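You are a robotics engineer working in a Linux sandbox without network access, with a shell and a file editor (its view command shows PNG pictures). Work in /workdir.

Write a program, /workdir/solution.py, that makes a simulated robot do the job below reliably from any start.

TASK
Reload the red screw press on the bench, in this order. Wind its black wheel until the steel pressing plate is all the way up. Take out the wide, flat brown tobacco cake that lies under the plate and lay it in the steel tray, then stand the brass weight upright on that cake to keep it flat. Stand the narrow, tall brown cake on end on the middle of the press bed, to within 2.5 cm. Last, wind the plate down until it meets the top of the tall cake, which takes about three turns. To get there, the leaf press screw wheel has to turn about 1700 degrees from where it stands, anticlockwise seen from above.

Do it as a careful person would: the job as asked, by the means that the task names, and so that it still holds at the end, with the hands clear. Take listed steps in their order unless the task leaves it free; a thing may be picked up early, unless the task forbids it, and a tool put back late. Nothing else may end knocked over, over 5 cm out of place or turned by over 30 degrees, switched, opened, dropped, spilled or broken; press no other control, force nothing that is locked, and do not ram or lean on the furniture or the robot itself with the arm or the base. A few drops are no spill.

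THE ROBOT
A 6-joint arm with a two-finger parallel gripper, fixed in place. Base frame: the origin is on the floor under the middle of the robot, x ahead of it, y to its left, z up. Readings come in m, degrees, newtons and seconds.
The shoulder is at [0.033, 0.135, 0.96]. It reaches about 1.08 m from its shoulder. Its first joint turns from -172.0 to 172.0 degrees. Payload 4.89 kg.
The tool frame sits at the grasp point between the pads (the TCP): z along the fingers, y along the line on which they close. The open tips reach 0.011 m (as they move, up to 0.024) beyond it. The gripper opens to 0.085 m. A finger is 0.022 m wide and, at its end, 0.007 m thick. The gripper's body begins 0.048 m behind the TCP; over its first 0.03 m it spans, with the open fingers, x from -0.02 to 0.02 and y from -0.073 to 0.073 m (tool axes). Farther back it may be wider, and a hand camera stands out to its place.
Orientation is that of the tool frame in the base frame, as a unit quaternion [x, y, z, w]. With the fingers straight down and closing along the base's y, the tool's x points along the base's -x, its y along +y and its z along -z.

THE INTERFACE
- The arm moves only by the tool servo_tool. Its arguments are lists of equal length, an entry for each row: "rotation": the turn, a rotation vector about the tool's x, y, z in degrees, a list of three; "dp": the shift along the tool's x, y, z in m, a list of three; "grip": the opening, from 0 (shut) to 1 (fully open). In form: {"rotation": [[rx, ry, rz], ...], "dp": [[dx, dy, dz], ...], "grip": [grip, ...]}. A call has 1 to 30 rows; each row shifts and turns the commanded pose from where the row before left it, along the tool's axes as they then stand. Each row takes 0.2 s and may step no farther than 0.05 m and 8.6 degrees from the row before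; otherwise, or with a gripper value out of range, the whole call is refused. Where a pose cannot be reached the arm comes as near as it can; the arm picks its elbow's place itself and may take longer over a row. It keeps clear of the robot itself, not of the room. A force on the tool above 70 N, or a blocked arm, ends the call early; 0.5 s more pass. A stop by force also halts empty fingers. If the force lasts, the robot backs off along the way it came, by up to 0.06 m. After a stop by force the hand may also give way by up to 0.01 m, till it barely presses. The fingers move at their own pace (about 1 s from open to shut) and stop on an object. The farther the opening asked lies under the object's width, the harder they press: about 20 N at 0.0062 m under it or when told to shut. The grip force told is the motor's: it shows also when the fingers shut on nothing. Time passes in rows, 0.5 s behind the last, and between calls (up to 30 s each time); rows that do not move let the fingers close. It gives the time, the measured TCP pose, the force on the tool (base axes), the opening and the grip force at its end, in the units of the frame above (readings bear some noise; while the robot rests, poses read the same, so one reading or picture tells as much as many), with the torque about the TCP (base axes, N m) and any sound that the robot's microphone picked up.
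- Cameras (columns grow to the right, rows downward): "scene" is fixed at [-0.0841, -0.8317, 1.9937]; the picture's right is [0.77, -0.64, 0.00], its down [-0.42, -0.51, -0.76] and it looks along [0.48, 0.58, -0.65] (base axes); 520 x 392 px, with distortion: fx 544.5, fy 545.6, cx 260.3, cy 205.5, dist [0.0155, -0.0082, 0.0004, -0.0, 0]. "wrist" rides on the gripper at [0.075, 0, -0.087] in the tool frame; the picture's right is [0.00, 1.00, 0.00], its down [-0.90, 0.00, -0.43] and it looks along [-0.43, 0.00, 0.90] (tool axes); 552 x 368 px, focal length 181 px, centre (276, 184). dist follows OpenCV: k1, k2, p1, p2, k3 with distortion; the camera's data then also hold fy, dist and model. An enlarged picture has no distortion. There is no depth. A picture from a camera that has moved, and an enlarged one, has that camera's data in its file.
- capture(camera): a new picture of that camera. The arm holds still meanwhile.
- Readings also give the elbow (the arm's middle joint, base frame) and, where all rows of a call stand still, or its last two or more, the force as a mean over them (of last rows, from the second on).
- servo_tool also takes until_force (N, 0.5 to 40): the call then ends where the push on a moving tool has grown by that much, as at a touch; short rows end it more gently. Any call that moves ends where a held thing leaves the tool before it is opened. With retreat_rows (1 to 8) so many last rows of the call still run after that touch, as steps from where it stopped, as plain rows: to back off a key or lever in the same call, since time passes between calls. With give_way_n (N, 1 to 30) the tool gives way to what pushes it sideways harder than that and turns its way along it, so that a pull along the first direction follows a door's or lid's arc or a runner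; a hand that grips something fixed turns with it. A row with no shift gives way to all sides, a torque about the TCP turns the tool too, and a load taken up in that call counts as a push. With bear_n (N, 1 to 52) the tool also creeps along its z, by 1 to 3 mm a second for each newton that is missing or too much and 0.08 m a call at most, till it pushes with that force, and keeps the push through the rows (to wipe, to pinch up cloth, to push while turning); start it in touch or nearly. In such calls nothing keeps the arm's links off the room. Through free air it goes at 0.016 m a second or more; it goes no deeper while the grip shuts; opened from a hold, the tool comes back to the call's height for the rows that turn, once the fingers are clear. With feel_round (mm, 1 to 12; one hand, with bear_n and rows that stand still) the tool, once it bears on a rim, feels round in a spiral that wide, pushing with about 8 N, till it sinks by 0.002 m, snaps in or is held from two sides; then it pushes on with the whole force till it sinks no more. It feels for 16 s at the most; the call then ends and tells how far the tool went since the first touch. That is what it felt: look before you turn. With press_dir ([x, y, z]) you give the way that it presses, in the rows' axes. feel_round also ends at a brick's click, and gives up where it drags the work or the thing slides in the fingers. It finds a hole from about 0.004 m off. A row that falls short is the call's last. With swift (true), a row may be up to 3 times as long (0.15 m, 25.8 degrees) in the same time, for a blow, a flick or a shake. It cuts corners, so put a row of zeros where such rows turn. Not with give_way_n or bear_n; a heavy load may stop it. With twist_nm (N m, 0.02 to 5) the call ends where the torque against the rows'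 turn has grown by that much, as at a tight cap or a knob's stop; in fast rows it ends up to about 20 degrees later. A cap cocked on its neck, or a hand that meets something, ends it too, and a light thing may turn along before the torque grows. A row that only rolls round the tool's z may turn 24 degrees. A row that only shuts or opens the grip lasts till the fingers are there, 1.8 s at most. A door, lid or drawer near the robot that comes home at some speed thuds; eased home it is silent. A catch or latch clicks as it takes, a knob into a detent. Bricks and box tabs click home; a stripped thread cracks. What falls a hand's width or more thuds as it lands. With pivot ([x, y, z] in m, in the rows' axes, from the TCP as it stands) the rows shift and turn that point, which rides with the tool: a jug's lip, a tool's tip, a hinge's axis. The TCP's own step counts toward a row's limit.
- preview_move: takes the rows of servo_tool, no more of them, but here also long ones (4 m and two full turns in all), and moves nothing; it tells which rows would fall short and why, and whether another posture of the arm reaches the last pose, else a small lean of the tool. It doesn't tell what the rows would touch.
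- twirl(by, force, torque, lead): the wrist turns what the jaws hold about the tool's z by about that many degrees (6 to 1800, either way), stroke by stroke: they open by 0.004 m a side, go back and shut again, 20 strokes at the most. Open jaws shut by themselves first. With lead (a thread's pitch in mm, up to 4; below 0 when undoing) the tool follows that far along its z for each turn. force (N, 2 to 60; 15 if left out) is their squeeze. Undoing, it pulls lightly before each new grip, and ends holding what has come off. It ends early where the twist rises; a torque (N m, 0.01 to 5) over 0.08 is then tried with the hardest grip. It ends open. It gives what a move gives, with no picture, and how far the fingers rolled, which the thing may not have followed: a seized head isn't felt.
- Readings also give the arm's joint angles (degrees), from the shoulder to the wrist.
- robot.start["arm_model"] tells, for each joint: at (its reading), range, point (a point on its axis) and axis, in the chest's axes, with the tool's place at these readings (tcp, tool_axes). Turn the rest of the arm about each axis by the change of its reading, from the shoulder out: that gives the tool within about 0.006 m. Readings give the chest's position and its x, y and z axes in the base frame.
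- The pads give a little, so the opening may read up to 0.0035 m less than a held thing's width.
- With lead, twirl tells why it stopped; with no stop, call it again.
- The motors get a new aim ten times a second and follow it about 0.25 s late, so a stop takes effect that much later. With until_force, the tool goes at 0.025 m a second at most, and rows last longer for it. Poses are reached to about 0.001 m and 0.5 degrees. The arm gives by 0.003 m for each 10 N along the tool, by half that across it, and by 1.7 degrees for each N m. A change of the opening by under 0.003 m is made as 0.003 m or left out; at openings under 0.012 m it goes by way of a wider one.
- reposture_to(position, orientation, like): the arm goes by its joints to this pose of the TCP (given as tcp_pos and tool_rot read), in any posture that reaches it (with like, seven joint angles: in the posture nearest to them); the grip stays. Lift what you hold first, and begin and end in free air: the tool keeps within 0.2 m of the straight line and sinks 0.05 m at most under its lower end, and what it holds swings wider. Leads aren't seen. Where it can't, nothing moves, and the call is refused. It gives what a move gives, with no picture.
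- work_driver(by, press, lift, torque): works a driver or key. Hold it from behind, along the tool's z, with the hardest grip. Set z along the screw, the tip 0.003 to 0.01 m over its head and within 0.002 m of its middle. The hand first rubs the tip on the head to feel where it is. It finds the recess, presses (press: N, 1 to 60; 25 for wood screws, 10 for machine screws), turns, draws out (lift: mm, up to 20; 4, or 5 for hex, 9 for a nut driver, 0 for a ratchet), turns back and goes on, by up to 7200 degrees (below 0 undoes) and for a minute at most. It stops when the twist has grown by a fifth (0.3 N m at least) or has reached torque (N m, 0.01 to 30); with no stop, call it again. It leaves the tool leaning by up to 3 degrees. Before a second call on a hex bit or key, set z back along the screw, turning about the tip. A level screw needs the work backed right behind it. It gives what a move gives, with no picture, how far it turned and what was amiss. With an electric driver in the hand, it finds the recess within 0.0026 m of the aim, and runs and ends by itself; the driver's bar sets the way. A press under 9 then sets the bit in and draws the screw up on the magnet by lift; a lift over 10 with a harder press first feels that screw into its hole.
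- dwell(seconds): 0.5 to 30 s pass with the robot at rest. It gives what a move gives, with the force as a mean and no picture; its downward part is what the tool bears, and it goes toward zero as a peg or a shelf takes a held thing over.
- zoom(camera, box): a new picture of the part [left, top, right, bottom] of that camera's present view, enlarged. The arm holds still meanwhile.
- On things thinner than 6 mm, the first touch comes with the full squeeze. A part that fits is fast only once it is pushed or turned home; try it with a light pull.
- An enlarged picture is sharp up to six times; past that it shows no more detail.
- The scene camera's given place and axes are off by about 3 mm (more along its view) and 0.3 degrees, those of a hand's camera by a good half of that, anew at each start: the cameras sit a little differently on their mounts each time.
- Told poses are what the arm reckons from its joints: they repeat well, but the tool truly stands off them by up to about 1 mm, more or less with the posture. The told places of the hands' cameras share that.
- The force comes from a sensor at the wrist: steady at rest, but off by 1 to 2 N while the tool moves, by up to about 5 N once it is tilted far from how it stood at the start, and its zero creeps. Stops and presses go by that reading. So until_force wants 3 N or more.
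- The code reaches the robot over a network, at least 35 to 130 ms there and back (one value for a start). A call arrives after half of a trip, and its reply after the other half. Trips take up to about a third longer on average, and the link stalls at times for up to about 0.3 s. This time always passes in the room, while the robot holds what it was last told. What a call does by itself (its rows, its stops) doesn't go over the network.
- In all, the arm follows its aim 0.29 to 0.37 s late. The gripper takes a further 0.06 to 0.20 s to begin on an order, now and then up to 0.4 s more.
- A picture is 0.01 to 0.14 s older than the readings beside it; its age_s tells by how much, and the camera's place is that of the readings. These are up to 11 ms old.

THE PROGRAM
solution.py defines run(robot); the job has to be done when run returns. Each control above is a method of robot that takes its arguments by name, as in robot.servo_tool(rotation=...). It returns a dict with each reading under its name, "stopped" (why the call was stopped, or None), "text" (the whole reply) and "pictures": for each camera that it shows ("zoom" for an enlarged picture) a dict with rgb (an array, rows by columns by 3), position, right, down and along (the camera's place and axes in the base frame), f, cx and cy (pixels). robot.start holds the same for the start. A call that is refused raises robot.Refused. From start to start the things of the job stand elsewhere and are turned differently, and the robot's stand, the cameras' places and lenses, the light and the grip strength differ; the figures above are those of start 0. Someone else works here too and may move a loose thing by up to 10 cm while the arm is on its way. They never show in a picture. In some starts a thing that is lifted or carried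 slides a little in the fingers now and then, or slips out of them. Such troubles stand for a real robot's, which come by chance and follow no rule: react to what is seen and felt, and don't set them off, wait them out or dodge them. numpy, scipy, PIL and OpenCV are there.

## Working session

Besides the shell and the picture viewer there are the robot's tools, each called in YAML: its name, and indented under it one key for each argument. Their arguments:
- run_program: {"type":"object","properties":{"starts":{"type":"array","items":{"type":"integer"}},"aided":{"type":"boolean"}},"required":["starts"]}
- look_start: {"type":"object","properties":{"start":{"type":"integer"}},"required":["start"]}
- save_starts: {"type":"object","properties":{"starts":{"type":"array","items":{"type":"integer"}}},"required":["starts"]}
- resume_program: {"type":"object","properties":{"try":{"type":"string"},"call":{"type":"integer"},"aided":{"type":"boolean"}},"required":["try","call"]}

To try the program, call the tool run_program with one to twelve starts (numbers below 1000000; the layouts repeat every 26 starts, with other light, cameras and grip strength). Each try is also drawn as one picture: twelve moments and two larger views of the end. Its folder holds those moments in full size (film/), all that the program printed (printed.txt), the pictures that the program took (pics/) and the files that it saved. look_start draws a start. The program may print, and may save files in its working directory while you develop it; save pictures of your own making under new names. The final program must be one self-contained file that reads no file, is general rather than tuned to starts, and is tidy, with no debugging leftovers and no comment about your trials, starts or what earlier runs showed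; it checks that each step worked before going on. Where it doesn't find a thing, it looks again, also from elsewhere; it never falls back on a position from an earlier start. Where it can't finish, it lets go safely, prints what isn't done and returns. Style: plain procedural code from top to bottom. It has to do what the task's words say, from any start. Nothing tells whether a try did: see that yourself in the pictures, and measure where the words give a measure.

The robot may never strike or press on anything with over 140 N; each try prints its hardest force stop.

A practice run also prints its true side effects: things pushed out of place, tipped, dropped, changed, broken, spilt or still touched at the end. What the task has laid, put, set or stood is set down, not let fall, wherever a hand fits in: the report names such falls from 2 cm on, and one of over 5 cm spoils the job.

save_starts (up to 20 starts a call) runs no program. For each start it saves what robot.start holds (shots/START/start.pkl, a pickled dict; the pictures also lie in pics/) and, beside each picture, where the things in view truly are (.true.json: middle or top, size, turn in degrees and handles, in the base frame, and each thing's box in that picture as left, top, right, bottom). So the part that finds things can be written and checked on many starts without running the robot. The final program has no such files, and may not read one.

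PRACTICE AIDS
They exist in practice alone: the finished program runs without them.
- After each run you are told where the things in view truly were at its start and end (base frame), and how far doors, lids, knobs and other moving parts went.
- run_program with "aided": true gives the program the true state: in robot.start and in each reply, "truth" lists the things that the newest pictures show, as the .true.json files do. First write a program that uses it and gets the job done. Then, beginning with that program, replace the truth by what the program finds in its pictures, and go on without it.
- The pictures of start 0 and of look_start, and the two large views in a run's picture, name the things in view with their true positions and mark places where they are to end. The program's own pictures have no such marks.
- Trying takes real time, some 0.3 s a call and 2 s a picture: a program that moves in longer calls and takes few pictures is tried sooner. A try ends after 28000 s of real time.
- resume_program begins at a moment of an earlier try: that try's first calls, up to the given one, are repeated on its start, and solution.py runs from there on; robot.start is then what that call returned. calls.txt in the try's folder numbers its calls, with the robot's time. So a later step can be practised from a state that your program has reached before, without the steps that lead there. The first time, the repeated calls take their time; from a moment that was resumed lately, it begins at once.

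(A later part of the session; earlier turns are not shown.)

```bash
cd /workdir; cat dev/p2_vision.py
```

```text
# ---------------------------------------------------------------- pictures

def view_of(picture):
    """A picture as maps of colour that shadows hardly change, with a mask of what is hidden in it."""
    r, g, b = np.log(cv2.GaussianBlur(picture["rgb"].astype(np.float32), (0, 0), 1.0) + 4).transpose(2, 0, 1)
    red = r + b - 2 * g
    neutral = np.abs(red) < 0.2
    if neutral.any():
        red -= np.median(red[neutral])
    return SimpleNamespace(picture=picture, red=red, yellow=g - b, steel=b - r, hidden=np.zeros_like(red))


def project(view, points):
    """The pixels at which points appear, and how many pixels a metre spans there."""
    picture = view.picture
    axes = np.column_stack([picture["right"], picture["down"], picture["along"]])
    seen = (np.asarray(points) @ S.axes.T + S.origin - picture["position"]) @ axes
    scale = picture["f"] / np.maximum(seen[..., 2], 0.005)
    return seen[..., :2] * scale[..., None] + [picture["cx"] - 0.5, picture["cy"] - 0.5], scale


def sample(image, pixels, outside=0.0):
    columns, rows = np.moveaxis(pixels, -1, 0)
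    return map_coordinates(image, [rows, columns], order=1, cval=outside)


def silhouette(view, points):
    """The corners, in order, of the convex shape that points make in the picture."""
    return cv2.convexHull(project(view, points)[0].astype(np.float32))[:, 0]


def masked(view, parts):
    """The view with all that these convex parts cover hidden as well."""
    hidden = view.hidden.copy()
    for points in parts:
        corners = np.clip(silhouette(view, points), -20000, 20000)
        cv2.fillConvexPoly(hidden, np.round(corners).astype(np.int32), 1.0)
    return SimpleNamespace(**{**vars(view), "hidden": hidden})


def box_points(box, bevel=0.0):
    """The corners of a box with bevelled edges."""
    middle, half = np.add(*box) / 2, np.subtract(box[1], box[0]) / 2
    signs = np.array([(x, y, z) for x in (-1, 1) for y in (-1, 1) for z in (-1, 1)])
    return np.vstack([middle + signs * (half - bevel * (1 - axis)) for axis in np.eye(3)])


def placed(points, pose):
    """Points of something that stands at pose (x, y, yaw)."""
    return points @ turn_z(pose[2]).T + [pose[0], pose[1], 0]


def hand_parts(p, R, gap):
    """The palm, fingers and links as the hand's camera sees them."""
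    half, tip = gap / 2, tip_reach(gap)
    finger = box_points(((-0.013, half - 0.002, tip - 0.04), (0.013, half + 0.011, tip + 0.002)))
    link = np.vstack([box_points(((-0.016, half - 0.002, tip - 0.05), (0.016, half + 0.028, tip - 0.043))),
                      box_points(((-0.02, 0.006, -0.07), (0.02, 0.068, -0.062)))])
    parts = [part * [1, side, 1] for part in (finger, link) for side in (-1, 1)]
    return [p + part @ R.T for part in parts + [box_points(((-0.03, -0.04, -0.075), (0.024, 0.04, -0.053)))]]


def press_parts(margin):
    """The plate, the gauge and the columns, a margin larger than they are."""
    boxes = [(np.subtract(low, margin), np.add(high, margin)) for low, high in (plate_box(S.plate_z), GAUGE)]
    column = post_points(COLUMN_R + margin, (BED_Z, BEAM[0][2]), 8)
    return [box_points(box) for box in boxes] + [column + [0, y, 0] for y in (-COLUMN_Y, COLUMN_Y)]


def look(around=None, size=0.1):
    """A view from the hand's camera, if asked enlarged to `size` round a point. Hand and load are masked in it."""
    p, R = tool_pose()
    camera = S.camera
    middle = half = camera.frame / 2
    if around is not None:
        seen = ((around - p) @ R - camera.place) @ camera.axes
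        depth = max(seen[2], 0.02)
        half = half * np.clip(camera.f * size / depth / half[1], 1 / 6, 1)
        middle = np.clip(middle + camera.f * seen[:2] / depth, half, camera.frame - half)
    box = [int(v) for v in (*(middle - half), *(middle + half))]
    parts = hand_parts(p, R, S.now["finger_gap"])
    if S.held is not None:
        parts.append(p + (1.18 * S.load - 0.18 * S.load.mean(axis=0)) @ R.T)
    return masked(view_of(S.robot.zoom(camera="wrist", box=box)["pictures"]["zoom"]), parts)


def edge_steps(view, image, parts, band):
    """How much `image` falls from `band` inside to `band` outside the outline of these convex parts.

    Gives the steps where the outline is in sight, and how much of it that is.
    """
    shapes = [silhouette(view, points) for points in parts]
    reach = max(band * project(view, parts[0][0])[1], min(700 * band, 2.5))
    spots, normals = [], []
    for corners in shapes:
        sides = np.roll(corners, -1, axis=0) - corners
        lengths = np.linalg.norm(sides, axis=1) + 1e-6
        ends = np.cumsum(lengths)
        along = (np.arange(64) + 0.5) / 64 * ends[-1]
        k = np.searchsorted(ends, along)
        spot = corners[k] + sides[k] * (1 - (ends[k] - along) / lengths[k])[:, None]
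        free = np.ones(len(spot), bool)
        for other in shapes:
            if other is not corners:
                side, to = np.roll(other, -1, axis=0) - other, spot[:, None] - other
                free &= np.any(side[:, 0] * to[..., 1] < side[:, 1] * to[..., 0], axis=1)
        spots.append(spot[free])
        normals.append((sides[k, ::-1] * [1, -1] / lengths[k, None])[free])
    pixels = np.vstack(spots) + np.multiply.outer(reach * np.array([-1, -0.5, 0.5, 1]), np.vstack(normals))
    in_sight = sample(view.hidden, pixels, 1.0).max(axis=0) < 0.1
    return (np.array([0.5, 0.5, -0.5, -0.5]) @ sample(image, pixels))[in_sight], in_sight.mean()


def outline_score(view, image, parts, band, full):
    """From 0 to 1: how much of the outline shows a step of the size `full`."""
    steps, in_sight = edge_steps(view, image, parts, band)
    return np.tanh(steps / full).mean() * min(1, in_sight / 0.3) if in_sight else 0.0


def refine(score, guess, units, bands):
    """Adjusts `guess` to the best score, band after band. `units` are the changes that shift an outline by 1 m."""
    for band in bands:
        simplex = np.vstack([guess, guess + np.diag(units) * band])
        guess = minimize(lambda x: -score(x, band), guess, method="Nelder-Mead",
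                         options=dict(initial_simplex=simplex, maxfev=20 * len(guess), xatol=2e-4, fatol=1e-3)).x
    return guess


def fit_outline(view, image, parts_at, guess, units, full, bands):
    """Adjusts `guess` until the outline lies on the picture's edges."""
    return refine(lambda x, band: outline_score(view, image, parts_at(x), band, full), guess, units, bands)


def edge_share(view, image, parts, least):
    """The share of the outline in sight that shows a step of at least this size."""
    steps, in_sight = edge_steps(view, image, parts, 0.0025)
    return np.mean(steps > least) if in_sight > 0.12 else 0.0


# ---------------------------------------------------------------- seeing the press

def fit_press(view, guess, bands):
    """The press's pose (x, y, yaw) from the outline of its red base and beam, and the share of it that fits."""
    def parts_at(pose):
        return [placed(box_points(box, BEVEL), pose) for box in (BASE, BEAM)]

    pose = fit_outline(view, view.red, parts_at, np.array(guess, float), [1, 1, 400], 0.4, bands)
    return pose, edge_share(view, view.red, parts_at(pose), 0.12)


def search_press(view):
    """Searches all the room in the arm's reach for the press. Returns its pose and the share that fits."""
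    along = np.linspace(-0.135, 0.135, 9)
    red = [(x, y, z) for y in along for x, z in ((-0.09, 0.835), (-0.075, BED_Z), (-0.03, 1.04), (0, 1.066))]
    plain = [(x, y, z) for y in along for x, z in ((-0.115, BENCH_Z), (0.055, 1.09))]
    plain += [(x, y, z) for y in (-0.18, 0.18) for x, z in ((-0.07, 0.835), (0, 0.835), (0, 1.035), (0, 1.055))]
    plain += [(x, y, S.plate_z + PLATE_THICK) for x in (-0.04, 0) for y in (-0.07, -0.03, 0.03, 0.07)]
    points = np.array(red + plain)
    weights = np.r_[np.full(len(red), 1 / len(red)), np.full(len(plain), -1 / len(plain))]
    redness = cv2.GaussianBlur(np.clip(view.red, 0, 0.3), (0, 0), 1.5)
    root, found = to_local(S.arm.root), []
    for heading in np.arange(-120, 121, 1.2):
        places = root[:2] + np.outer(np.arange(0.45, 1.05, 0.015), level(heading)[:2])
        for yaw in heading + np.arange(-48, 49, 8):
            pixels = project(view, placed(points, (0, 0, yaw)) + np.c_[places, 0 * places[:, 0]][:, None])[0]
            scores = sample(redness, pixels) @ weights
            found.append((scores.max(), *places[scores.argmax()], yaw))
    fits = [fit_press(view, pose[1:], (0.016, 0.008, 0.004)) for pose in sorted(found)[-5:]]
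    return max(fits, key=lambda fit: fit[1])


def confirm_press(view):
    """Tells whether the press is seen where it is thought to be, and corrects that place."""
    pose, share = fit_press(masked(view, press_parts(0.006)), (0, 0, 0), (0.008, 0.004, 0.002))
    log("press", pose * [1000, 1000, 1], "%.2f" % share)
    if share > 0.6:
        shift_frame(*pose)
    return share > 0.6


def handle_bearing(view):
    """The angle at which the bright red handle stands on the wheel, or None."""
    def parts_at(place):
        return [np.r_[place, 0] + post_points(HANDLE_R - 0.0005, (HANDLE_FOOT_Z, HANDLE_TOP_Z))]

    bright = np.maximum(view.red, 0.55)
    guess = max(post_points(WHEEL_R, [0], 120)[:, :2], key=lambda p: outline_score(view, bright, parts_at(p), 0.008, 0.5))
    place = fit_outline(view, bright, parts_at, guess, [1, 1], 0.5, (0.006, 0.003))
    seen = edge_share(view, bright, parts_at(place), 0.1) > 0.6 and abs(np.linalg.norm(place) - WHEEL_R) < 0.012
    return bearing(place) if seen else None


def plate_height(view):
    """The height of the plate's underside, from its edge against the red bed, or None."""
    heights = np.arange(BED_Z + 0.015, PLATE_UP_Z + 0.012, 0.0005)
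    edge = np.array([[(-PLATE_X, y, z) for y in np.linspace(-0.085, 0.085, 18)] for z in heights])
    above, below = (sample(view.red, project(view, edge + up(by))[0]) for by in (0.001, -0.001))
    steps = (below - above).mean(axis=1)
    return heights[steps.argmax()] - PLATE_BEVEL if steps.max() > 0.1 else None


# ---------------------------------------------------------------- seeing the tray and the loose things

def sight_tray(view):
    """Looks for the tray. Tells whether it was seen, and notes its pose (x, y, yaw)."""
    view = masked(view, press_parts(0.004))

    def parts_at(pose):
        return [placed(box_points(((-TRAY_X, -TRAY_Y, TRAY_RIM_Z - 0.002), (TRAY_X, TRAY_Y, TRAY_RIM_Z))), pose)]

    border = [(x, y) for x in (-1, -0.5, 0, 0.5, 1) for y in (-1, -0.5, 0, 0.5, 1) if max(abs(x), abs(y)) == 1]
    places = np.array([(x, y, TRAY_RIM_Z) for x in np.arange(-0.24, 0.16, 0.012) for y in np.arange(-0.4, 0.3, 0.012)
                       if abs(x) > 0.14 or abs(y) > 0.2])
    found = []
    for yaw in range(-90, 90, 10):
        inner, outer = (project(view, places[:, None] + placed(
            np.c_[border, np.zeros(len(border))] * [TRAY_X + by, TRAY_Y + by, 0], (0, 0, yaw)))[0] for by in (-0.015, 0.015))
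        in_sight = np.maximum(sample(view.hidden, inner, 1.0), sample(view.hidden, outer, 1.0)) < 0.1
        scores = (np.tanh((sample(view.steel, inner) - sample(view.steel, outer)) / 0.3) * in_sight).sum(axis=1)
        found.append((scores.max(), *places[scores.argmax(), :2], yaw))
    fits = [fit_outline(view, view.steel, parts_at, np.array(pose[1:]), [1, 1, 500], 0.4, (0.012, 0.006, 0.003))
            for pose in sorted(found)[-2:]]
    pose = max(fits, key=lambda fit: outline_score(view, view.steel, parts_at(fit), 0.003, 0.4))
    steps, in_sight = edge_steps(view, view.steel, parts_at(pose), 0.0035)
    seen = in_sight > 0.55 and np.mean(steps > 0.1) > 0.65
    log_tray(pose, in_sight, np.mean(steps > 0.1) if in_sight else 0, seen)
    if seen:
        S.tray = np.r_[pose[:2], (pose[2] + 90) % 180 - 90]
    return seen


def ground(thing, places):
    """The height of what a thing would stand on at these places (x, y)."""
    heights = np.where(np.all(np.abs(places) < BASE[1][:2], axis=-1), BED_Z, BENCH_Z)
    if S.tray is not None:
        heights = np.where(beyond_tray(places) < 0, TRAY_FLOOR_Z, heights)
    cake = S.foot.get(FLAT.name)
    if thing is WEIGHT and cake is not None:
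        heights = np.where(np.linalg.norm(places - cake[:2], axis=-1) < FLAT.radius, cake[2] + FLAT.height, heights)
    return heights


def thing_parts(thing, foot, axis=up(1)):
    """The convex parts of a thing, from the middle of its foot and the direction of its axis."""
    return [foot + post_points(radius, (low, high), 16) @ axes_along(axis).T for radius, low, high in thing.stack]


def in_the_way(view, thing):
    """What may hide a thing: parts of the press, the leaves, the tray's walls toward the camera, and the weight."""
    parts = press_parts(0.002) + [box_points(LEAVES)]
    if S.tray is not None:
        camera = (to_local(view.picture["position"]) - [*S.tray[:2], 0]) @ turn_z(S.tray[2])
        corners = box_points(((-TRAY_X, -TRAY_Y, BENCH_Z), (TRAY_X, TRAY_Y, TRAY_RIM_Z + 0.003)))
        for k, half in enumerate((TRAY_X, TRAY_Y)):
            if abs(camera[k]) > half:
                parts.append(placed(corners[corners[:, k] * camera[k] > 0], S.tray))
    if thing is not WEIGHT and WEIGHT.name in S.foot:
        parts += [S.foot[WEIGHT.name] + post_points(r + 0.003, (low, high + 0.003)) for r, low, high in WEIGHT.stack]
    return parts


def other_cake(thing):
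    """The cake that a cake could be taken for."""
    return [S.foot[other.name] + post_points(other.radius + 0.003, (0, other.height + 0.003)) for other in (FLAT, TALL)
            if thing is not WEIGHT and thing is not other and other.name in S.foot]


def colour_map(view, thing):
    """The map in which a thing stands out: cakes are yellower than the bench, and brass is the opposite of red."""
    return np.maximum(-view.red, 0.08) if thing is WEIGHT else np.maximum(view.yellow, S.bench_yellow - 0.15)


def likely_places(view, image, thing, near, within):
    """The few places at which the picture is most like the thing standing there."""
    places = np.stack(np.meshgrid(np.arange(-0.33, 0.2, 0.006), np.arange(-0.44, 0.33, 0.006)), -1).reshape(-1, 2)
    places = places[np.linalg.norm(places - near[:2], axis=1) < within]
    feet = np.c_[places, ground(thing, places)]
    beside_base = (feet[:, 0] < BASE[0][0] - 0.01) | (np.abs(feet[:, 1]) > BASE[1][1] + 0.01)
    feet = feet[beside_base | (feet[:, 2] >= BED_Z)]
    spokes = post_points(1, [0], 16)
    far_side = ((feet - to_local(view.picture["position"])) @ spokes.T > 0)[..., None]
    rim = feet[:, None] + thing.radius * spokes + far_side * up(thing.stack[0][2])
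    outward = 0.007 * spokes + (far_side - 0.5) * up(0.006)
    inner, outer = (project(view, rim + side * outward)[0] for side in (-1, 1))
    in_sight = np.maximum(sample(view.hidden, inner, 1.0), sample(view.hidden, outer, 1.0)) < 0.1
    steps = np.tanh((sample(image, inner) - sample(image, outer)) / 0.2)
    steps *= sample(view.yellow, inner) > S.bench_yellow + 0.1
    scores = (steps * in_sight).sum(axis=1) / (in_sight.sum(axis=1) + 3)
    best = []
    while len(best) < 4 and scores.max(initial=0) > 0.2:
        best.append(feet[scores.argmax()])
        scores[np.linalg.norm(feet - best[-1], axis=1) < 0.022] = 0
    return best


def plausible(view, thing, foot):
    """Tells whether what is seen at a place is of the thing's own stuff, and is not the flat cake instead."""
    cake = S.foot.get(FLAT.name)
    if thing is not FLAT and cake is not None and post_distance(foot[None] + up(0.01), cake, 0.04, FLAT.height)[0] < 0:
        return False
    pixels = project(view, foot + post_points(0.75 * thing.radius, np.linspace(0.1, 0.6, 3) * thing.height))[0]
    pixels = pixels[sample(view.hidden, pixels, 1.0) < 0.1]
    if len(pixels) == 0:
        return False
    red, yellow = (np.median(sample(image, pixels)) for image in (view.red, view.yellow))
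    S.dbg = red, yellow - S.bench_yellow
    return yellow > S.bench_yellow + 0.12 and (red < -0.28 if thing is WEIGHT else red > -0.38)


def sight(view, thing, near=up(0), within=1.0):
    """Looks for a thing within some distance of a place. Tells whether it was seen, and notes where it stands."""
    view = masked(view, in_the_way(view, thing))
    image, best = colour_map(view, thing), (0.0, None)
    for guess in likely_places(view, image, thing, near, within):
        def parts_at(place):
            return thing_parts(thing, np.r_[place, guess[2]])

        foot = np.r_[fit_outline(view, image, parts_at, guess[:2], [1, 1], 0.3, (0.005, 0.002)), guess[2]]
        steps, in_sight = edge_steps(view, image, parts_at(foot[:2]), 0.0035)
        expected = np.linalg.norm(foot - near) < 0.008
        if in_sight > (0.12 if expected else 0.3) and plausible(view, thing, foot):
            share = np.mean(steps > 0.06)
            if share > 0.75 and share + in_sight / 2 > best[0]:
                best = share + in_sight / 2, foot, share, in_sight, *S.dbg
    log_sight(thing, best)
    if best[1] is not None:
        S.foot[thing.name] = best[1]
    return best[1] is not None


def patches(view, thing, near):
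    """The places where something of the thing's size and colour is seen, the nearest first."""
    view = masked(view, in_the_way(view, thing) + other_cake(thing))
    places = likely_places(view, colour_map(view, thing), thing, near, 1.0)
    return sorted((foot for foot in places if plausible(view, thing, foot)), key=lambda foot: np.linalg.norm(foot - near))


def sight_tipped(views, thing, near):
    """The middle and the axis of a thing that lies any way round near a place, from several views; or None."""
    def foot_and_axis(x):
        """From the place of the body's middle and the thing's lean, if it rests on the ground."""
        axis = Rotation.from_rotvec([*x[2:], 0]).apply(up(1))
        foot = np.r_[x[:2], 0] - axis * thing.stack[0][2] / 2
        lowest = min(part[:, 2].min() for part in thing_parts(thing, foot, axis))
        return foot + up(ground(thing, x[:2]) + thing.stack[0][1] / 2 - lowest), axis

    def parts_at(x):
        return thing_parts(thing, *foot_and_axis(x))

    def score(x, band):
        return sum(outline_score(view, image, parts_at(x), band, 0.3) for view, image in zip(views, images))

    views = [masked(view, in_the_way(view, thing) + other_cake(thing)) for view in views]
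    images, units = [colour_map(view, thing) for view in views], [1, 1, 40, 40]
    leans = [(0, 0)] + [np.radians(tilt) * level(heading)[:2] for tilt in (45, 90) for heading in range(0, 360, 45)]
    fits = [refine(score, np.r_[near[:2], lean], units, (0.012, 0.006)) for lean in leans]
    fits = [refine(score, x, units, (0.004, 0.002, 0.0015)) for x in sorted(fits, key=lambda x: score(x, 0.004))[-5:]]
    best = max(fits, key=lambda x: score(x, 0.002))
    upright = np.r_[refine(lambda xy, band: score(np.r_[xy, 0, 0], band), best[:2], [1, 1], (0.004, 0.002)), 0, 0]
    fits = [best, upright]
    if score(upright, 0.002) > 0.8 * score(best, 0.002):
        best = upright
    shares = [edge_share(view, image, parts_at(best), 0.06) for view, image in zip(views, images)]
    foot, axis = foot_and_axis(best)
    log_tipped(thing, foot + axis * thing.height / 2, axis, shares, [(round(score(x, 0.002), 2), round(np.degrees(np.linalg.norm(x[2:])))) for x in fits])
    return (foot + axis * thing.height / 2, axis) if len(views) > 1 and min(shares) > 0.7 else None
```

```bash
cd /workdir; sed -n 1,340p dev/p3_task.py
```

```text
# ---------------------------------------------------------------- finding things

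def look_from(viewpoint):
    """Takes the hand to a viewpoint. Tells whether there was room for it."""
    p, dip = np.array(viewpoint[0]), viewpoint[1]
    heading, room = best_heading(lambda h: [(p, tool_axes(h, dip))], 0, tips=True)
    if room > 0.003:
        travel(p, tool_axes(heading, dip))
    return room > 0.003


def survey(viewpoint):
    """Looks over the bench from a viewpoint and notes what stands where. Returns the things that were seen."""
    if not look_from(viewpoint):
        return []
    view = look()
    if S.bench_yellow is None:
        bench = np.array([(x, y, BENCH_Z) for x in np.arange(-0.2, -0.11, 0.01) for y in np.arange(-0.2, 0.2, 0.02)])
        S.bench_yellow = np.median(sample(view.yellow, project(view, bench)[0]))
    sight_tray(view)
    return [thing for thing in THINGS if sight(view, thing)]


def look_at(thing, within):
    """Looks closely for a thing round the place where it was last known to be."""
    foot = S.foot[thing.name]
    return sight(look(foot + up(thing.height / 2), within + 0.03), thing, foot, within)


def find_tray():
    for viewpoint in VIEWPOINTS * 2:
        if S.tray is None:
            survey(viewpoint)
    if S.tray is None:
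        raise GiveUp("the tray is not to be seen")


def measure_plate():
    """The height of the plate's underside, seen from the front."""
    for viewpoint in (FRONT, OVERVIEW, FRONT):
        if look_from(viewpoint):
            view = look(up(0.88), 0.13)
            height = plate_height(view)
            log_plate(height)
            if height is not None:
                S.plate_z = height
                if confirm_press(view):
                    return plate_height(view) or height
    raise GiveUp("the plate is not to be seen")


def face_press():
    """Swings the arm round to the press, clear of the mast, then turns its wrist over to have the camera on top."""
    root, heading, (p, R) = to_local(S.arm.root), facing(up(1)), aimed_pose()
    ahead = -bearing(S.axes[:, 0])
    first, last = (ahead + np.clip(wrap(b - ahead), -50, 75) for b in (bearing(p - root), heading))
    swing = turn_z(first - bearing(p - root))
    drawn_in = [(root + 0.38 * level(b) + up(0.34), tool_axes(b + 160, 90)) for b in np.linspace(first, last, 6)]
    follow(through([(root + swing @ (p - root), swing @ R)] + drawn_in, 0.04))
    if "out of reach" in S.now["text"]: log("swing short", S.now["joint angles"])
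    for aside, reach in () if S.now["stopped"] else product((0, 15, 30), (0.46, 0.52)):
        toward = heading - aside * np.sign(wrap(heading - ahead - 10))
        p, R = root + reach * level(toward) + up(0.33), tool_axes(toward, 20)
        if clearance(p, R) < 0.005:
            continue
        try:
            S.now = S.robot.reposture_to(position=to_base(p).tolist(), like=posture(p, R)[0].tolist(),
                                         orientation=Rotation.from_matrix(S.axes @ R).as_quat().tolist())
        except S.robot.Refused:
            log("reposture refused", reach, aside)
            continue
        note_aim(*tool_pose())
        if not S.now["stopped"]:
            note_aim(p, R)
            return settle()
    raise GiveUp("the arm could not be brought round to the press")


def find_press():
    """Finds the press in the room, brings the arm round to face it and fixes the working frame on it."""
    pictures = S.robot.start["pictures"]
    sightings = [search_press(view_of(pictures[name])) for name in ("scene", "wrist")]
    p, R = aimed_pose()
    for roll in (50, -50):
        if max(share for _, share in sightings) < 0.5:
            move(p, turn_z(roll) @ R)
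            sightings.append(search_press(look()))
            move(p, R)
    log("sightings", sightings)
    pose, share = max(sightings, key=lambda sighting: sighting[1])
    if share < 0.2:
        raise GiveUp("the press is not to be seen")
    shift_frame(*pose)
    face_press()
    for dip, aside in ((20, 0), (30, 15), (30, -15)):
        move(aimed_pose()[0], tool_axes(facing(up(1)) + aside, dip))
        pose, share = search_press(look())
        log("lookout", pose, share)
        if share > 0.4:
            shift_frame(*pose)
            if confirm_press(look(up(0.98), 0.22)):
                return
    raise GiveUp("the press is not where it seemed to be")


# ---------------------------------------------------------------- handling the loose things

def grasp_pose(thing, foot, heading, dip, rise=0.0):
    """The pose in which the pads hold an upright thing by its sides: low down, or by `rise` higher."""
    drop = tip_reach(2 * thing.radius) * np.sin(np.radians(dip)) + 0.011 * np.cos(np.radians(dip))
    return foot + up(drop + thing.grip_z + rise) - 0.006 * level(heading), tool_axes(heading, dip)


def note_load(thing, foot, axis, p, R):
    """Notes the outline, in the tool's frame, of a thing that is gripped in the pose p, R."""
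    outline = post_points(thing.radius, np.linspace(0, thing.height, 5), 12) @ axes_along(axis).T
    S.load = (foot + outline - p) @ R


def load_foot(p, R):
    """The point under the middle of the held thing, level with its lowest part."""
    outline = p + S.load @ R.T
    return np.r_[outline[:, :2].mean(axis=0), outline[:, 2].min()]


def holding_pose(foot, heading):
    """The pose in which the held thing stands on `foot`."""
    R = aimed_pose()[1]
    R = turn_z(heading - bearing(R[:, 2])) @ R
    return foot - load_foot(up(0), R), R


def backed(pose, distance):
    """The pose drawn back along the fingers, on a way that curves a little upward."""
    return pose[0] - distance * pose[1][:, 2] + up(2.2 * distance ** 2), pose[1]


def heading_at(thing, foot, pose_for, gap):
    """The best heading for taking or leaving a thing at a place, and the room that the hand has there."""
    around = 0 if on_bed(foot) and foot[0] > DOORSTEP[0] + 0.012 else facing(foot)
    return best_heading(lambda h: [backed(pose_for(h), d) for d in (0, 0.02, 0.04, 0.065, 0.09)], around,
                        ignore=thing, gap=gap)


def plan_grasp(thing, goal, dips):
    """A grasp that has room both where the thing stands and at its goal, or None."""
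    foot, best = S.foot[thing.name], (0.002, None)
    for rise, dip in [(rise, dip) for rise in (0, 0.012)[:1 + (thing is not FLAT)] for dip in dips]:
        heading, room = heading_at(thing, foot, lambda h: grasp_pose(thing, foot, h, dip, rise), FULL_GAP)
        if room > best[0]:
            gap = loose_gap(2 * thing.radius)
            room = min(room, heading_at(thing, goal, lambda h: grasp_pose(thing, goal, h, dip, rise), gap)[1])
        if room > best[0]:
            best = room, grasp_pose(thing, foot, heading, dip, rise)
            log("plan", thing.name, foot, "heading %.0f dip %d rise %.3f room %.4f" % (heading, dip, rise, room))
        if best[0] > 0.005:
            break
    return best[1]


def loose_gap(width):
    return width + 0.016


def holding():
    return abs(S.now["finger_gap"] - (S.width - 0.001)) < 0.005


def grip(thing, foot, axis, width):
    """Shuts the fingers on a thing. Tells whether it is in the hand; if not, they open again."""
    set_gap(0)
    S.width = width
    log("gap", S.now["finger_gap"], S.now["grip_force"], force())
    if not holding():
        set_gap(loose_gap(width))
        return False
    S.held = thing
    del S.foot[thing.name]
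    note_load(thing, foot, axis, *aimed_pose())
    return True


def pick(thing, grasp):
    """Grips a thing, looking on the way whether it is still in its place. Tells whether it is in the hand."""
    planned, R = S.foot[thing.name], grasp[1]
    travel(*backed(grasp, 0.09))
    for distance in (0.05, 0):
        if not look_at(thing, 0.025) or np.linalg.norm(S.foot[thing.name] - planned) > 0.007:
            break
        p = grasp[0] + S.foot[thing.name] - planned
        options = dict(step=0.02) if distance else dict(step=0.005, until_force=6)
        if move(*backed((p, R), distance), **options) and np.linalg.norm(aimed_pose()[0] - p) > 0.007:
            break
    else:
        if grip(thing, S.foot[thing.name], up(1), 2 * thing.radius):
            S.mishaps[thing.name] = 0
            return True
    S.mishaps[thing.name] += 1
    move(*backed(grasp, 0.09))
    return False


def carry(route):
    """Moves the held thing along a route. Tells whether it is still in the hand."""
    stopped = follow(through(route, 0.015))
    if stopped or not holding(): log("carry", S.now["finger_gap"], force(), stopped)
    return not stopped and holding()


def carry_over(thing, goal, heading):
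    """Carries the held thing to a place over `goal`: as low as it can, and straight across the edges of bed and tray."""
    (p, R), end = aimed_pose(), holding_pose(goal, heading)
    routes = []
    for height, x in product((0.8685, 0.885, 0.9), (-0.14, -0.125, -0.16, 1)):
        z = height + end[0][2] - goal[2]
        first, last = np.r_[p[:2], z], np.r_[end[0][:2], z]
        routes.append([(first, R), (np.r_[min(x, first[0]), first[1:]], R),
                       (np.r_[min(x, last[0]), last[1:]], end[1]), (last, end[1])])
    route, room = roomiest(routes, 0.006, skip=1, gap=S.width, loaded=True)
    log("carry_over", route[1][0], route[2][0], "%.4f" % room)
    if room < 0.001:
        raise GiveUp(f"there is no clear way for the {thing.name}")
    return carry(route)


def set_down():
    """Lowers the held thing until it stands on what is under it."""
    p, R = aimed_pose()
    foot = load_foot(p, R)
    expected = p[2] - foot[2] + ground(S.held, foot[:2])
    for _ in range(4):
        z = aimed_pose()[0][2]
        if z > expected + 0.012:
            touched = move(np.r_[p[:2], expected + 0.01], step=0.003, until_force=4)
        else:
            touched = move(np.r_[p[:2], min(z, expected) - 0.012], step=0.0012, until_force=3)
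        reached = aimed_pose()[0][2]
        log("lower %.4f" % (reached - expected), bool(touched), force(), S.now["finger_gap"])
        if touched and (reached < expected + 0.003 or reached > z - 0.002) or not holding():
            return


def let_go():
    """Opens the fingers and draws the hand clear. A thing that was not set down has to be looked at closely."""
    thing, (p, R), gap = S.held, aimed_pose(), loose_gap(S.width)
    foot = load_foot(p, R)
    S.held, S.foot[thing.name] = None, np.r_[foot[:2], ground(thing, foot[:2])]
    S.fallen[thing.name] = foot[2] > S.foot[thing.name][2] + 0.012
    S.mishaps[thing.name] += 2 * S.fallen[thing.name]
    set_gap(gap)
    steeper = R @ Rotation.from_euler("y", -20, degrees=True).as_matrix()
    routes = [[backed((p, axes), 0.035), backed((p, axes), 0.09)] for axes in (R, steeper)]
    route, _ = roomiest(routes, min(0.01, clearance(p, R, gap, thing) - 0.001), gap=gap, ignore=thing)
    follow(through(route, 0.015))
    set_gap(FULL_GAP)
    settle()


def goal_heading(thing, goal):
    heading, room = heading_at(thing, goal, lambda h: holding_pose(goal, h), loose_gap(S.width))
    if room < 0:
        raise GiveUp(f"there is no room to set the {thing.name} down")
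    return heading


def shuttle(thing, goal):
    """Moves a cake along the bed, under the plate, with the hand nearly level. Tells whether it was in reach."""
    grasp = plan_grasp(thing, goal, [LOW_DIP])
    if grasp is not None and pick(thing, grasp):
        lifted = aimed_pose()[0] + up(0.005), grasp[1]
        if carry([lifted, holding_pose(goal + up(0.005), goal_heading(thing, goal))]):
            set_down()
        let_go()
    return grasp is not None


def open_grasp(thing, goal):
    """A grasp for a thing on open ground, or None."""
    return plan_grasp(thing, goal, [thing.dip + more for more in (0, 8, -6, 16, 24)])


def transfer(thing, goal, goal_anew=None):
    """Takes a thing from open ground to `goal`, which `goal_anew` finds again from close by."""
    grasp = open_grasp(thing, goal)
    if grasp is None:
        raise GiveUp(f"there is no room for the hand at the {thing.name}")
    if not pick(thing, grasp):
        return
    heading, kept = goal_heading(thing, goal), True
    if goal_anew is not None:
        kept = carry_over(thing, goal - 0.115 * level(heading), heading)
        goal = goal_anew() if kept else None
    if goal is not None and carry_over(thing, goal, goal_heading(thing, goal)) or goal is None and kept:
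        set_down()
    let_go()


def drag_forward():
    """Draws the flat cake forward with the shut fingertips on its top, where it lies too deep to be gripped."""
    def poses(start, end, over):
        """The tips go `over` the cake's top; the hand lies as flat as it must under the plate and rises outside."""
        tips = np.linspace(start, end, 2 + int(np.linalg.norm(np.subtract(end, start)) / 0.004))
        axes = [tool_axes(0, np.interp(x, (-0.07, -0.02), (26, 8.7 if over > 0 else 10.5))) for x, _ in tips]
        return [(np.r_[tip, BED_Z + FLAT.height + over] - R @ [-0.011, 0, tip_reach(0)], R) for tip, R in zip(tips, axes)]

    foot = S.foot[FLAT.name]
    y = np.clip(foot[1], -0.072, 0.072)
    way_in = poses((-0.085, y), (-0.01, y), 0.003)
    travel(*way_in[0])
    set_gap(0)
    follow(way_in)
    settle()
    st = follow(poses((-0.01, y), (min(foot[0], 0.039), y), 0.003), until_force=8)
    log("drag in", tool_pose()[0], bool(st), force(), foot)
    p, R = aimed_pose()
    tip, shift = (p + R @ [-0.011, 0, tip_reach(0)])[:2] + [0.002 * bool(st), 0], DOORSTEP + [0.006, 0, 0] - foot
    way_out = poses(tip, tip + shift[:2], -0.003)
    follow(line(aimed_pose(), way_out[0], 0.002) + way_out)
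    log("drag end", tool_pose()[0], force())
    lifted = way_out[-1][0] + up(0.01), way_out[-1][1]
    follow(through([lifted, backed(lifted, 0.04)], 0.005))
    set_gap(FULL_GAP)
    S.foot[FLAT.name] = foot + shift


# ---------------------------------------------------------------- things that have tipped over

def close_views(spot):
    """Enlarged views of a place: from above on the left and on the right, and from low down."""
    views = []
    for choices in (product((-30, -15), (52, 35, 20)), product((30, 15), (45, 30, 15)), product((0, 20, -20), (8, 20))):
        for aside, dip in choices:
            R = tool_axes(facing(spot) + aside, dip)
            p = spot + up(0.04) - np.interp(dip, (8, 30), (0.16, 0.11)) * R[:, 2]
            if clearance(p, R, tips=True) > 0.004:
                travel(p, R)
                views.append(look(spot + up(0.02), 0.07))
                break
```

```bash
cd /workdir; sed -n 341,700p dev/p3_task.py; cat dev/p9_dev.py; cat dev/build.sh dev/rep.sh
```

```text
    return views


def inspect(thing):
    """The middle and the axis of a thing, whichever way round it lies; None if it is not to be seen."""
    last = S.foot.pop(thing.name, up(BED_Z))
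    for viewpoint in VIEWPOINTS:
        for spot in patches(look(), thing, last)[:2] if look_from(viewpoint) else ():
            S.foot[thing.name] = spot
            pose = sight_tipped(close_views(spot), thing, spot)
            if pose is not None:
                S.foot[thing.name] = np.r_[pose[0][:2], ground(thing, pose[0][:2])]
                return pose
    return None


def righting_grasps(thing, middle, axis):
    """Grasps by the sides of a tipped thing.

    Each is a merit, the point between the pads, the tool's axes, the width, and axes with which the thing is upright.
    """
    natural, tops = facing(middle), (axis,) if thing is WEIGHT else (axis, -axis)
    for dip, top, heading in product((45, 53, 37), tops, range(0, 360, 15)):
        R = axes_along(top) @ tool_axes(heading, dip)
        over = turn_z(180 if R[2, 0] < 0 else 0)
        ends = [tool_axes(natural + aside, dip) @ over for aside in (0, -20, 20)]
        yield R[:, 2] @ level(natural), middle + top * (0.02 - thing.height / 2), R @ over, 2 * thing.radius, ends


def shifting_grasps(thing, middle, axis):
    """Like grasps by the sides or ends of a lying thing, with axes that point its foot away from the arm."""
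    natural, body = facing(middle), middle - axis * (thing.height - thing.stack[0][2]) / 2
    for dip, side, back, rise in product((45, 60, 75, 30, LOW_DIP), (0, 90, 180, 270), (0, 0.012), (0, 0.004)):
        def aligned(aside):
            cosine = -np.cos(np.radians(aside - side))
            return cosine if thing is WEIGHT else abs(cosine)

        asides = sorted(range(-60, 61, 15), key=aligned, reverse=True)
        heading = bearing(axis) + side
        point, width = (middle, thing.height) if side % 180 else (body - back * level(heading), 2 * thing.radius)
        ends = [tool_axes(natural + aside, dip) for aside in asides]
        yield aligned(asides[0]), point + up(rise), tool_axes(heading, dip), width, ends


def free_spots(thing):
    """Places on the open bench that are well away from all other things, the nearest first."""
    spots = np.array([(x, y, BENCH_Z) for x in (-0.16, -0.2, -0.24) for y in np.arange(-0.3, 0.13, 0.04)])
    others = [other for other in THINGS if other is not thing and other.name in S.foot]
    room = [beyond_tray(spots)] + [post_distance(spots, S.foot[other.name], other.radius, 1) for other in others]
    return sorted(spots[np.min(room, axis=0) > 0.06], key=lambda spot: np.linalg.norm(spot - S.foot[thing.name]))


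def route_to_bench(thing, grasp, width, ends):
    """A route from a grasp to a free place, on which the tool turns into one of `ends`; or None."""
    (p, R), gap = grasp, loose_gap(width)
    for end, spot in product(ends, free_spots(thing)):
        last = spot - load_foot(up(0), end), end
        if min(clearance(*backed(last, d), gap, thing) for d in (0, 0.04, 0.09)) < 0.005:
            continue
        for lift, roll in product((0.02, 0.045, 0.007), (90, -90) if end[2, 0] < 0 else (0,)):
            hover = np.r_[last[0][:2], max(p[2] + lift, BENCH_Z + 0.07)]
            route = [(p + up(lift), R), (np.r_[hover[:2], p[2] + lift], R), (hover, R), (hover, end @ turn_z(roll)),
                     (hover, end), (last[0] + up(0.011), end)]
            poses = (pose for a, b in zip(route, route[1:]) for pose in line(a, b, 0.012))
            if all(clearance(*pose, width, thing, loaded=True) > 0.002 for pose in poses):
                return route
    return None


def plan_turn_up(thing, middle, axis):
    """A grasp, its width and a route that stand a tipped thing on the open bench, or else lay it there better."""
    for grasps in (righting_grasps, shifting_grasps):
        options = []
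        for merit, point, R, width, ends in grasps(thing, middle, axis):
            grasp = point - 0.012 * R[:, 2], R
            room = min(clearance(*backed(grasp, d), width + 0.012, thing, d > 0) for d in (0, 0.02, 0.05, 0.09))
            if room > 0.001 and clearance(*backed(grasp, 0.09), tips=True) > 0.003:
                options.append((merit + 100 * min(room, 0.006), grasp, width, ends))
        log("options", grasps.__name__, len(options))
        for _, grasp, width, ends in sorted(options, key=lambda option: -option[0])[:12]:
            note_load(thing, middle - axis * thing.height / 2, axis, *grasp)
            route = route_to_bench(thing, grasp, width, ends)
            if route is not None:
                log("erect", grasps.__name__, "z", grasp[1][:, 2], "y", grasp[1][:, 1], width, "to", route[-1][0], route[-1][1][:, 2])
                return grasp, width, route
    raise GiveUp(f"the {thing.name} lies tipped where the hand has no room")


def turn_up(thing, middle, axis):
    grasp, width, route = plan_turn_up(thing, middle, axis)
    travel(*backed(grasp, 0.09))
    set_gap(width + 0.012)
    move(*backed(grasp, 0.045))
    st = move(*grasp, step=0.005, until_force=6)
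    log("approach", st, force(), (tool_pose()[0] - grasp[0]) * 1000)
    if np.linalg.norm(aimed_pose()[0] - grasp[0]) > 0.007 or not grip(thing, middle - axis * thing.height / 2, axis, width):
        move(*backed(grasp, 0.09))
        return
    if carry(route):
        set_down()
    let_go()
    p, R = aimed_pose()
    if R[2, 0] < 0:
        move(p, route[3][1])


def set_right(thing):
    """Looks closely whether a thing has tipped over, and if so stands it up again."""
    for _ in range(8):
        pose = inspect(thing)
        if pose is None or abs(pose[1][2]) > np.cos(np.radians(15)):
            S.mishaps[thing.name] = 0
            return
        turn_up(thing, *pose)
    raise GiveUp(f"the {thing.name} could not be stood up again")


def find(thing):
    """Where a thing stands now: seen from where the hand is, or else from one viewpoint after another."""
    for _ in range(2):
        if S.mishaps[thing.name] >= 2:
            set_right(thing)
        close = thing.name in S.foot and np.linalg.norm(S.foot[thing.name] - aimed_pose()[0]) < 0.23
        if close and look_at(thing, 0.11) or any(thing in survey(viewpoint) for viewpoint in VIEWPOINTS):
            return S.foot[thing.name]
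        S.mishaps[thing.name] += 2
    raise GiveUp(f"the {thing.name} is not to be seen")


# ---------------------------------------------------------------- the loose things' steps

def tray_spot():
    """The place for the flat cake: on the tray's middle line, toward its nearer end."""
    return np.r_[S.tray[:2], TRAY_FLOOR_Z] - 0.02 * level(S.tray[2])


def on_bed(foot):
    return abs(foot[2] - BED_Z) < 0.001


def unload_flat_cake():
    def tray_spot_anew():
        return tray_spot() if sight_tray(look(tray_spot(), 0.2)) else None

    for _ in range(14):
        foot = find(FLAT)
        in_tray = beyond_tray(foot) < 0.007 - FLAT.radius
        if in_tray and (not S.fallen[FLAT.name] or open_grasp(FLAT, tray_spot()) is None):
            return
        if not on_bed(foot) or foot[0] < DOORSTEP[0] + 0.012:
            transfer(FLAT, tray_spot(), tray_spot_anew)
        elif not shuttle(FLAT, DOORSTEP):
            drag_forward()
    raise GiveUp("the flat cake could not be brought into the tray")


def cake_top():
    return S.foot[FLAT.name] + up(FLAT.height)


def place_weight():
    def cake_top_anew():
        sight_tray(look(tray_spot(), 0.2))
        return cake_top() if look_at(FLAT, 0.11) else None

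    for _ in range(12):
        if np.linalg.norm(find(WEIGHT) - cake_top()) < 0.012:
            return
        transfer(WEIGHT, cake_top(), cake_top_anew)
    raise GiveUp("the weight could not be stood on the flat cake")


def load_tall_cake():
    for _ in range(14):
        foot = find(TALL)
        if np.linalg.norm(foot - up(BED_Z)) < 0.012:
            return
        if not on_bed(foot):
            transfer(TALL, DOORSTEP)
        elif not shuttle(TALL, up(BED_Z)):
            break
    raise GiveUp("the tall cake could not be stood on the middle of the bed")


# ---------------------------------------------------------------- winding

def find_handle():
    """The angle at which the handle stands."""
    for aside, height in ((0, 1.25), (20, 1.22), (-20, 1.28)):
        heading = facing(up(1)) + aside
        travel(up(height) - 0.2 * level(heading), tool_axes(heading, CRANK_DIP))
        angle = handle_bearing(look(up(1.14), 0.12))
        log_handle(angle)
        if angle is not None:
            return angle
    raise GiveUp("the wheel's handle is not to be seen")


def crank(way, free_turn, most_turn):
    """Cranks the wheel (way 1: anticlockwise), slowly after `free_turn`. Tells whether it came to resist.

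    It lets go early if the handle does not stay squarely between the pads.
    """
    first = angle = find_handle()
    heading = facing(up(1))
    R = tool_axes(heading, CRANK_DIP)

    def spot(at):
        # The handle rolls to and fro about the pads' middle as the wheel goes round, and the hand allows for that.
        roll = HANDLE_R * np.cos(np.radians(at - heading)) - PAD_MIDDLE
        return up(CRANK_Z) + WHEEL_R * level(at) + roll * level(heading)

    def turn(by, step, **options):
        nonlocal angle
        angles = np.linspace(angle, angle + way * by, int(np.ceil(by / step)) + 1)[1:]
        stopped = follow([(spot(a), R) for a in angles], **options)
        passed = angle + way * np.arange(by, -10, -0.25)
        angle = min(passed, key=lambda a: np.linalg.norm(spot(a) - aimed_pose()[0]))
        log("turn %.1f wheel %s Ft %.1f Fr %.1f" % (way * (angle - first), wheel_now(), resistance(), (force() - unloaded) @ level(angle)), bool(stopped), S.now["finger_gap"], S.now["grip_force"])
        return stopped

    def resistance():
        return -way * (force() - unloaded) @ level(angle + 90)

    def square():
        return abs(S.now["finger_gap"] - 2 * HANDLE_R) < 0.0022 and abs((force() - unloaded) @ level(angle)) < 32

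    move(spot(angle) - 0.06 * R[:, 2], R)
    settle()
    unloaded = force()
    if not move(spot(angle), step=0.012, until_force=10):
        set_gap(0)
    blocked = False
    for _ in range(70):
        turned = way * (angle - first)
        if blocked or turned >= most_turn or not square():
            break
        if turned < free_turn - 1:
            if turn(min(300, 80 + turned, free_turn - turned), 12):
                break
        elif turn(45, 3, until_force=14):
            for _ in range(4):
                if square() and not blocked:
                    turn(1.5, 1.5)
                    blocked = resistance() > 12
    set_gap(0.05)
    p = aimed_pose()[0]
    move(p - (0.15 + p @ level(heading)) * level(heading) + up(0.02))
    settle()
    log("released", wheel_now())
    return blocked


def wind_plate(way, target):
    """Winds the plate up (way 1) or down until it meets resistance, and checks by sight that it is at the target."""
    height, blocks = measure_plate(), 0
    for _ in range(8):
        turn = way * (target - height) / PITCH * 360
        blocked = crank(way, turn - 130, turn + 200)
        S.plate_z = target
        height = measure_plate()
        if blocked and abs(height - target) < 0.004:
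            S.plate_z = target
            return
        blocks += blocked
        if blocks > 1 or way * (height - target) > 0.004:
            break
    raise GiveUp(f"the plate stands {abs(height - target) * 1000:.0f} mm from where it should stop")


# ---------------------------------------------------------------- the job

def raise_plate():
    find_press()
    find_tray()
    wind_plate(1, PLATE_UP_Z)


def lower_plate():
    for _ in range(3):
        look_from(FRONT)
        if look_at(TALL, 0.02) and np.linalg.norm(S.foot[TALL.name] - up(BED_Z)) < 0.018:
            return wind_plate(-1, BED_Z + TALL.height)
        load_tall_cake()
    raise GiveUp("the tall cake is not under the plate")


def check_tray():
    """Looks at the tray once more and, if need be, puts cake and weight right."""
    cake = S.foot[FLAT.name]
    look_from((cake - 0.14 * level(facing(cake)) + up(0.13), 45))
    unload_flat_cake()
    place_weight()


def release():
    """Sets down whatever is in the hand, or else just opens it."""
    if S.held is None:
        set_gap(FULL_GAP)
    else:
        set_down()
        let_go()


def begin(robot):
    S.robot, S.now, S.origin, S.axes = robot, robot.start, np.zeros(3), np.eye(3)
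    S.grip, S.held, S.tray, S.foot, S.bench_yellow = 1.0, None, None, {}, None
    S.mishaps, S.fallen = ({thing.name: 0 for thing in THINGS} for _ in range(2))
    S.plate_z = PLATE_UP_Z - PITCH * TURN_UP / 360
    S.arm = measure_arm(robot.start)
    p, R = tool_pose()
    note_aim(p, R)
    wrist = robot.start["pictures"]["wrist"]
    S.camera = SimpleNamespace(place=(wrist["position"] - p) @ R, f=wrist["f"], frame=np.array(wrist["rgb"].shape[1::-1]),
                               axes=R.T @ np.column_stack([wrist["right"], wrist["down"], wrist["along"]]))


def run(robot):
    begin(robot)
    steps = [("wind the plate up", raise_plate), ("lay the flat cake in the tray", unload_flat_cake),
             ("stand the weight on it", place_weight), ("stand the tall cake on the bed", load_tall_cake),
             ("wind the plate down", lower_plate), ("check the tray", check_tray)]
    for k, (_, step) in enumerate(steps):
        try:
            log("STEP", _)
            step()
        except (GiveUp, robot.Refused) as reason:
            print(f"Stopped: {reason}. Not done: {', '.join(name for name, _ in steps[k:])}.")
            try:
                release()
            except robot.Refused as refusal:
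                print(f"The hand could not let go: {refusal}")
            return
    print("The press is reloaded.")


# ================= development harness =================
import pickle, time, copy
np.set_printoptions(precision=4, suppress=True, linewidth=200)
D = SimpleNamespace(truth={}, shots=[], label="", rel=None)
def log(*a):
    print("[%.1f]" % S.now.get("time_s", 0), *a)
def true_foot(name):
    t = D.truth.get(name)
    if t is None: return None
    p = to_local(t["centre"]); p[2] = t["foot_top_z"][0]; return p
def log_sight(thing, best):
    t = true_foot(thing.name)
    if best[1] is None: log("  miss", thing.name, "" if t is None else t.round(3))
    else: log("  seen", thing.name, best[1].round(3), np.round(best[2:], 2), "" if t is None else "err %s%s" % (((best[1] - t) * 1000).round(1), " BAD" * bool(np.linalg.norm(best[1] - t) > 0.009)))
def log_tipped(thing, middle, axis, shares, fits):
    t = D.truth.get(thing.name)
    log("  tipped", thing.name, middle.round(3), "tilt %.0f az %.0f" % (np.degrees(np.arccos(axis[2])), bearing(axis)), np.round(shares, 2), [(float(a), b) for a, b in fits], "" if t is None else "true tilt %d err %s" % (t["tilt"], ((middle - to_local(t["centre"])) * 1000).round(1)))
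def wheel_now(): return D.truth.get("leaf press screw wheel", {}).get("now")
def log_plate(h): log("  plate", h, "" if wheel_now() is None or h is None else "err %.1f" % (1000 * (h - PLATE_UP_Z + wheel_now() / 360 * PITCH)))
def log_handle(a): log("  handle", a, "" if wheel_now() is None or a is None else "err %.1f" % wrap(a - 1710 + wheel_now()))
def log_tray(pose, vis, share, seen): log("  tray", pose.round(3), "%.2f %.2f" % (vis, share), seen)
def absorb(r):
    for t in r.get("truth", []) or []:
        n = t["name"]
        if "cake" in n: n = "flat cake" if max(t["size"]) > 0.05 else "tall cake"
        elif "weight" in n: n = "weight"
        elif "tray" in n: n = "tray" if "centre" in t else "traytop"
        old = D.truth.get(n); D.truth[n] = t
        if n in ("flat cake", "tall cake", "weight", "traytop", "tray") and old is not None:
            k = "centre" if "centre" in t else "top"
            if getattr(S, "held", None) is not None and S.held.name == n and "tcp_pos" in r:
                Rt = Rotation.from_quat(r["tool_rot"]).as_matrix(); rel = (np.array(t[k]) - r["tcp_pos"]) @ Rt
                if D.rel is None or np.linalg.norm(rel - D.rel[0]) > 0.002 or abs(t["tilt"] - D.rel[1]) > 2:
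                    print("      inhand", n, rel * 1000, "tilt", t["tilt"], "at", to_local(t[k]), "gap", r["finger_gap"], "t", r["time_s"]); D.rel = rel, t["tilt"]
            elif np.linalg.norm(np.subtract(old[k], t[k])) > 0.0025 or abs(old.get("tilt", 0) - t.get("tilt", 0)) > 3:
                print("      truth", n, to_local(old[k]), "->", to_local(t[k]), "tilt", t.get("tilt"), "yaw", t.get("yaw"), "tcp", to_local(r["tcp_pos"]) if "tcp_pos" in r else None)
    for c, p in r.get("pictures", {}).items():
        q = dict(p); q["rgb"] = cv2.imencode(".png", p["rgb"])[1]
        D.shots.append(dict(label="%.1f" % r.get("time_s", 0), state={k: copy.deepcopy(v) for k, v in vars(S).items() if k not in ("robot", "now")}, tool=(r.get("tcp_pos"), r.get("tool_rot")), call=getattr(getattr(D, "proxy", None), "n", 0), cam=c, pic=q, truth=dict(D.truth), frame=(S.origin.copy(), S.axes.copy()), gap=S.now.get("finger_gap") if hasattr(S, "now") else None))
class Proxy:
    def __init__(self, robot): self.r = robot; self.start = robot.start; self.Refused = robot.Refused; self.n = 0
    def __getattr__(self, name):
        def call(**kw):
            if self.n > 700 or S.now.get("time_s", 0) > 1200: raise SystemExit("watchdog")
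            if getattr(S, "held", None) is None: D.rel = None
            r = getattr(self.r, name)(**kw); self.n += 1
            if r.get("stopped") and "changed by as much" not in r["stopped"]: print("   call", self.n, name, "STOP", r["stopped"], r.get("contact_force"))
            for l in r["text"].split("\n"):
                if "sound" in l or "heard" in l: print("   call", self.n, l)
            absorb(r); return r
        return call
real_run = run
def run(robot):
    P = Proxy(robot); D.proxy = P
    import builtins
    out = open("log.txt", "w")
    def to_file(*a):
        builtins.print(*a, file=out, flush=True); s = " ".join(map(str, a))
        if any(k in s for k in ("Stopped", "reloaded", "could not")): builtins.print(s, "t", S.now.get("time_s"), "calls", P.n)
    globals()["print"] = to_file
    S.origin, S.axes, S.now = np.zeros(3), np.eye(3), robot.start
    absorb(robot.start)
    try: real_run(P)
    finally: pickle.dump(D.shots, open("shots.pkl", "wb"))
cd /workdir; cat dev/p0_head.py dev/p1_motion.py dev/p2_vision.py dev/p3_task.py dev/p9_dev.py > solution.py; python3 -m pyflakes solution.py 2>/dev/null || python3 -m py_compile solution.py
cd /workdir; grep -E "truth|BAD|STOP|inhand|heard|sound|travel|carry |drag|Stopped|reloaded|refused|lower 0.0[01][2-9]|erect|tipped|approach" runs/$1_start*/log.txt | grep -vE "inhand (flat|tall) cake \[ *-?[0-7]\..*tilt 0|inhand weight \[ *[1-4]\..*tilt 0" | cut -c10-230 | sed 's/log.txt: */ /; s/; the commanded pose is now the measured one//'
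```

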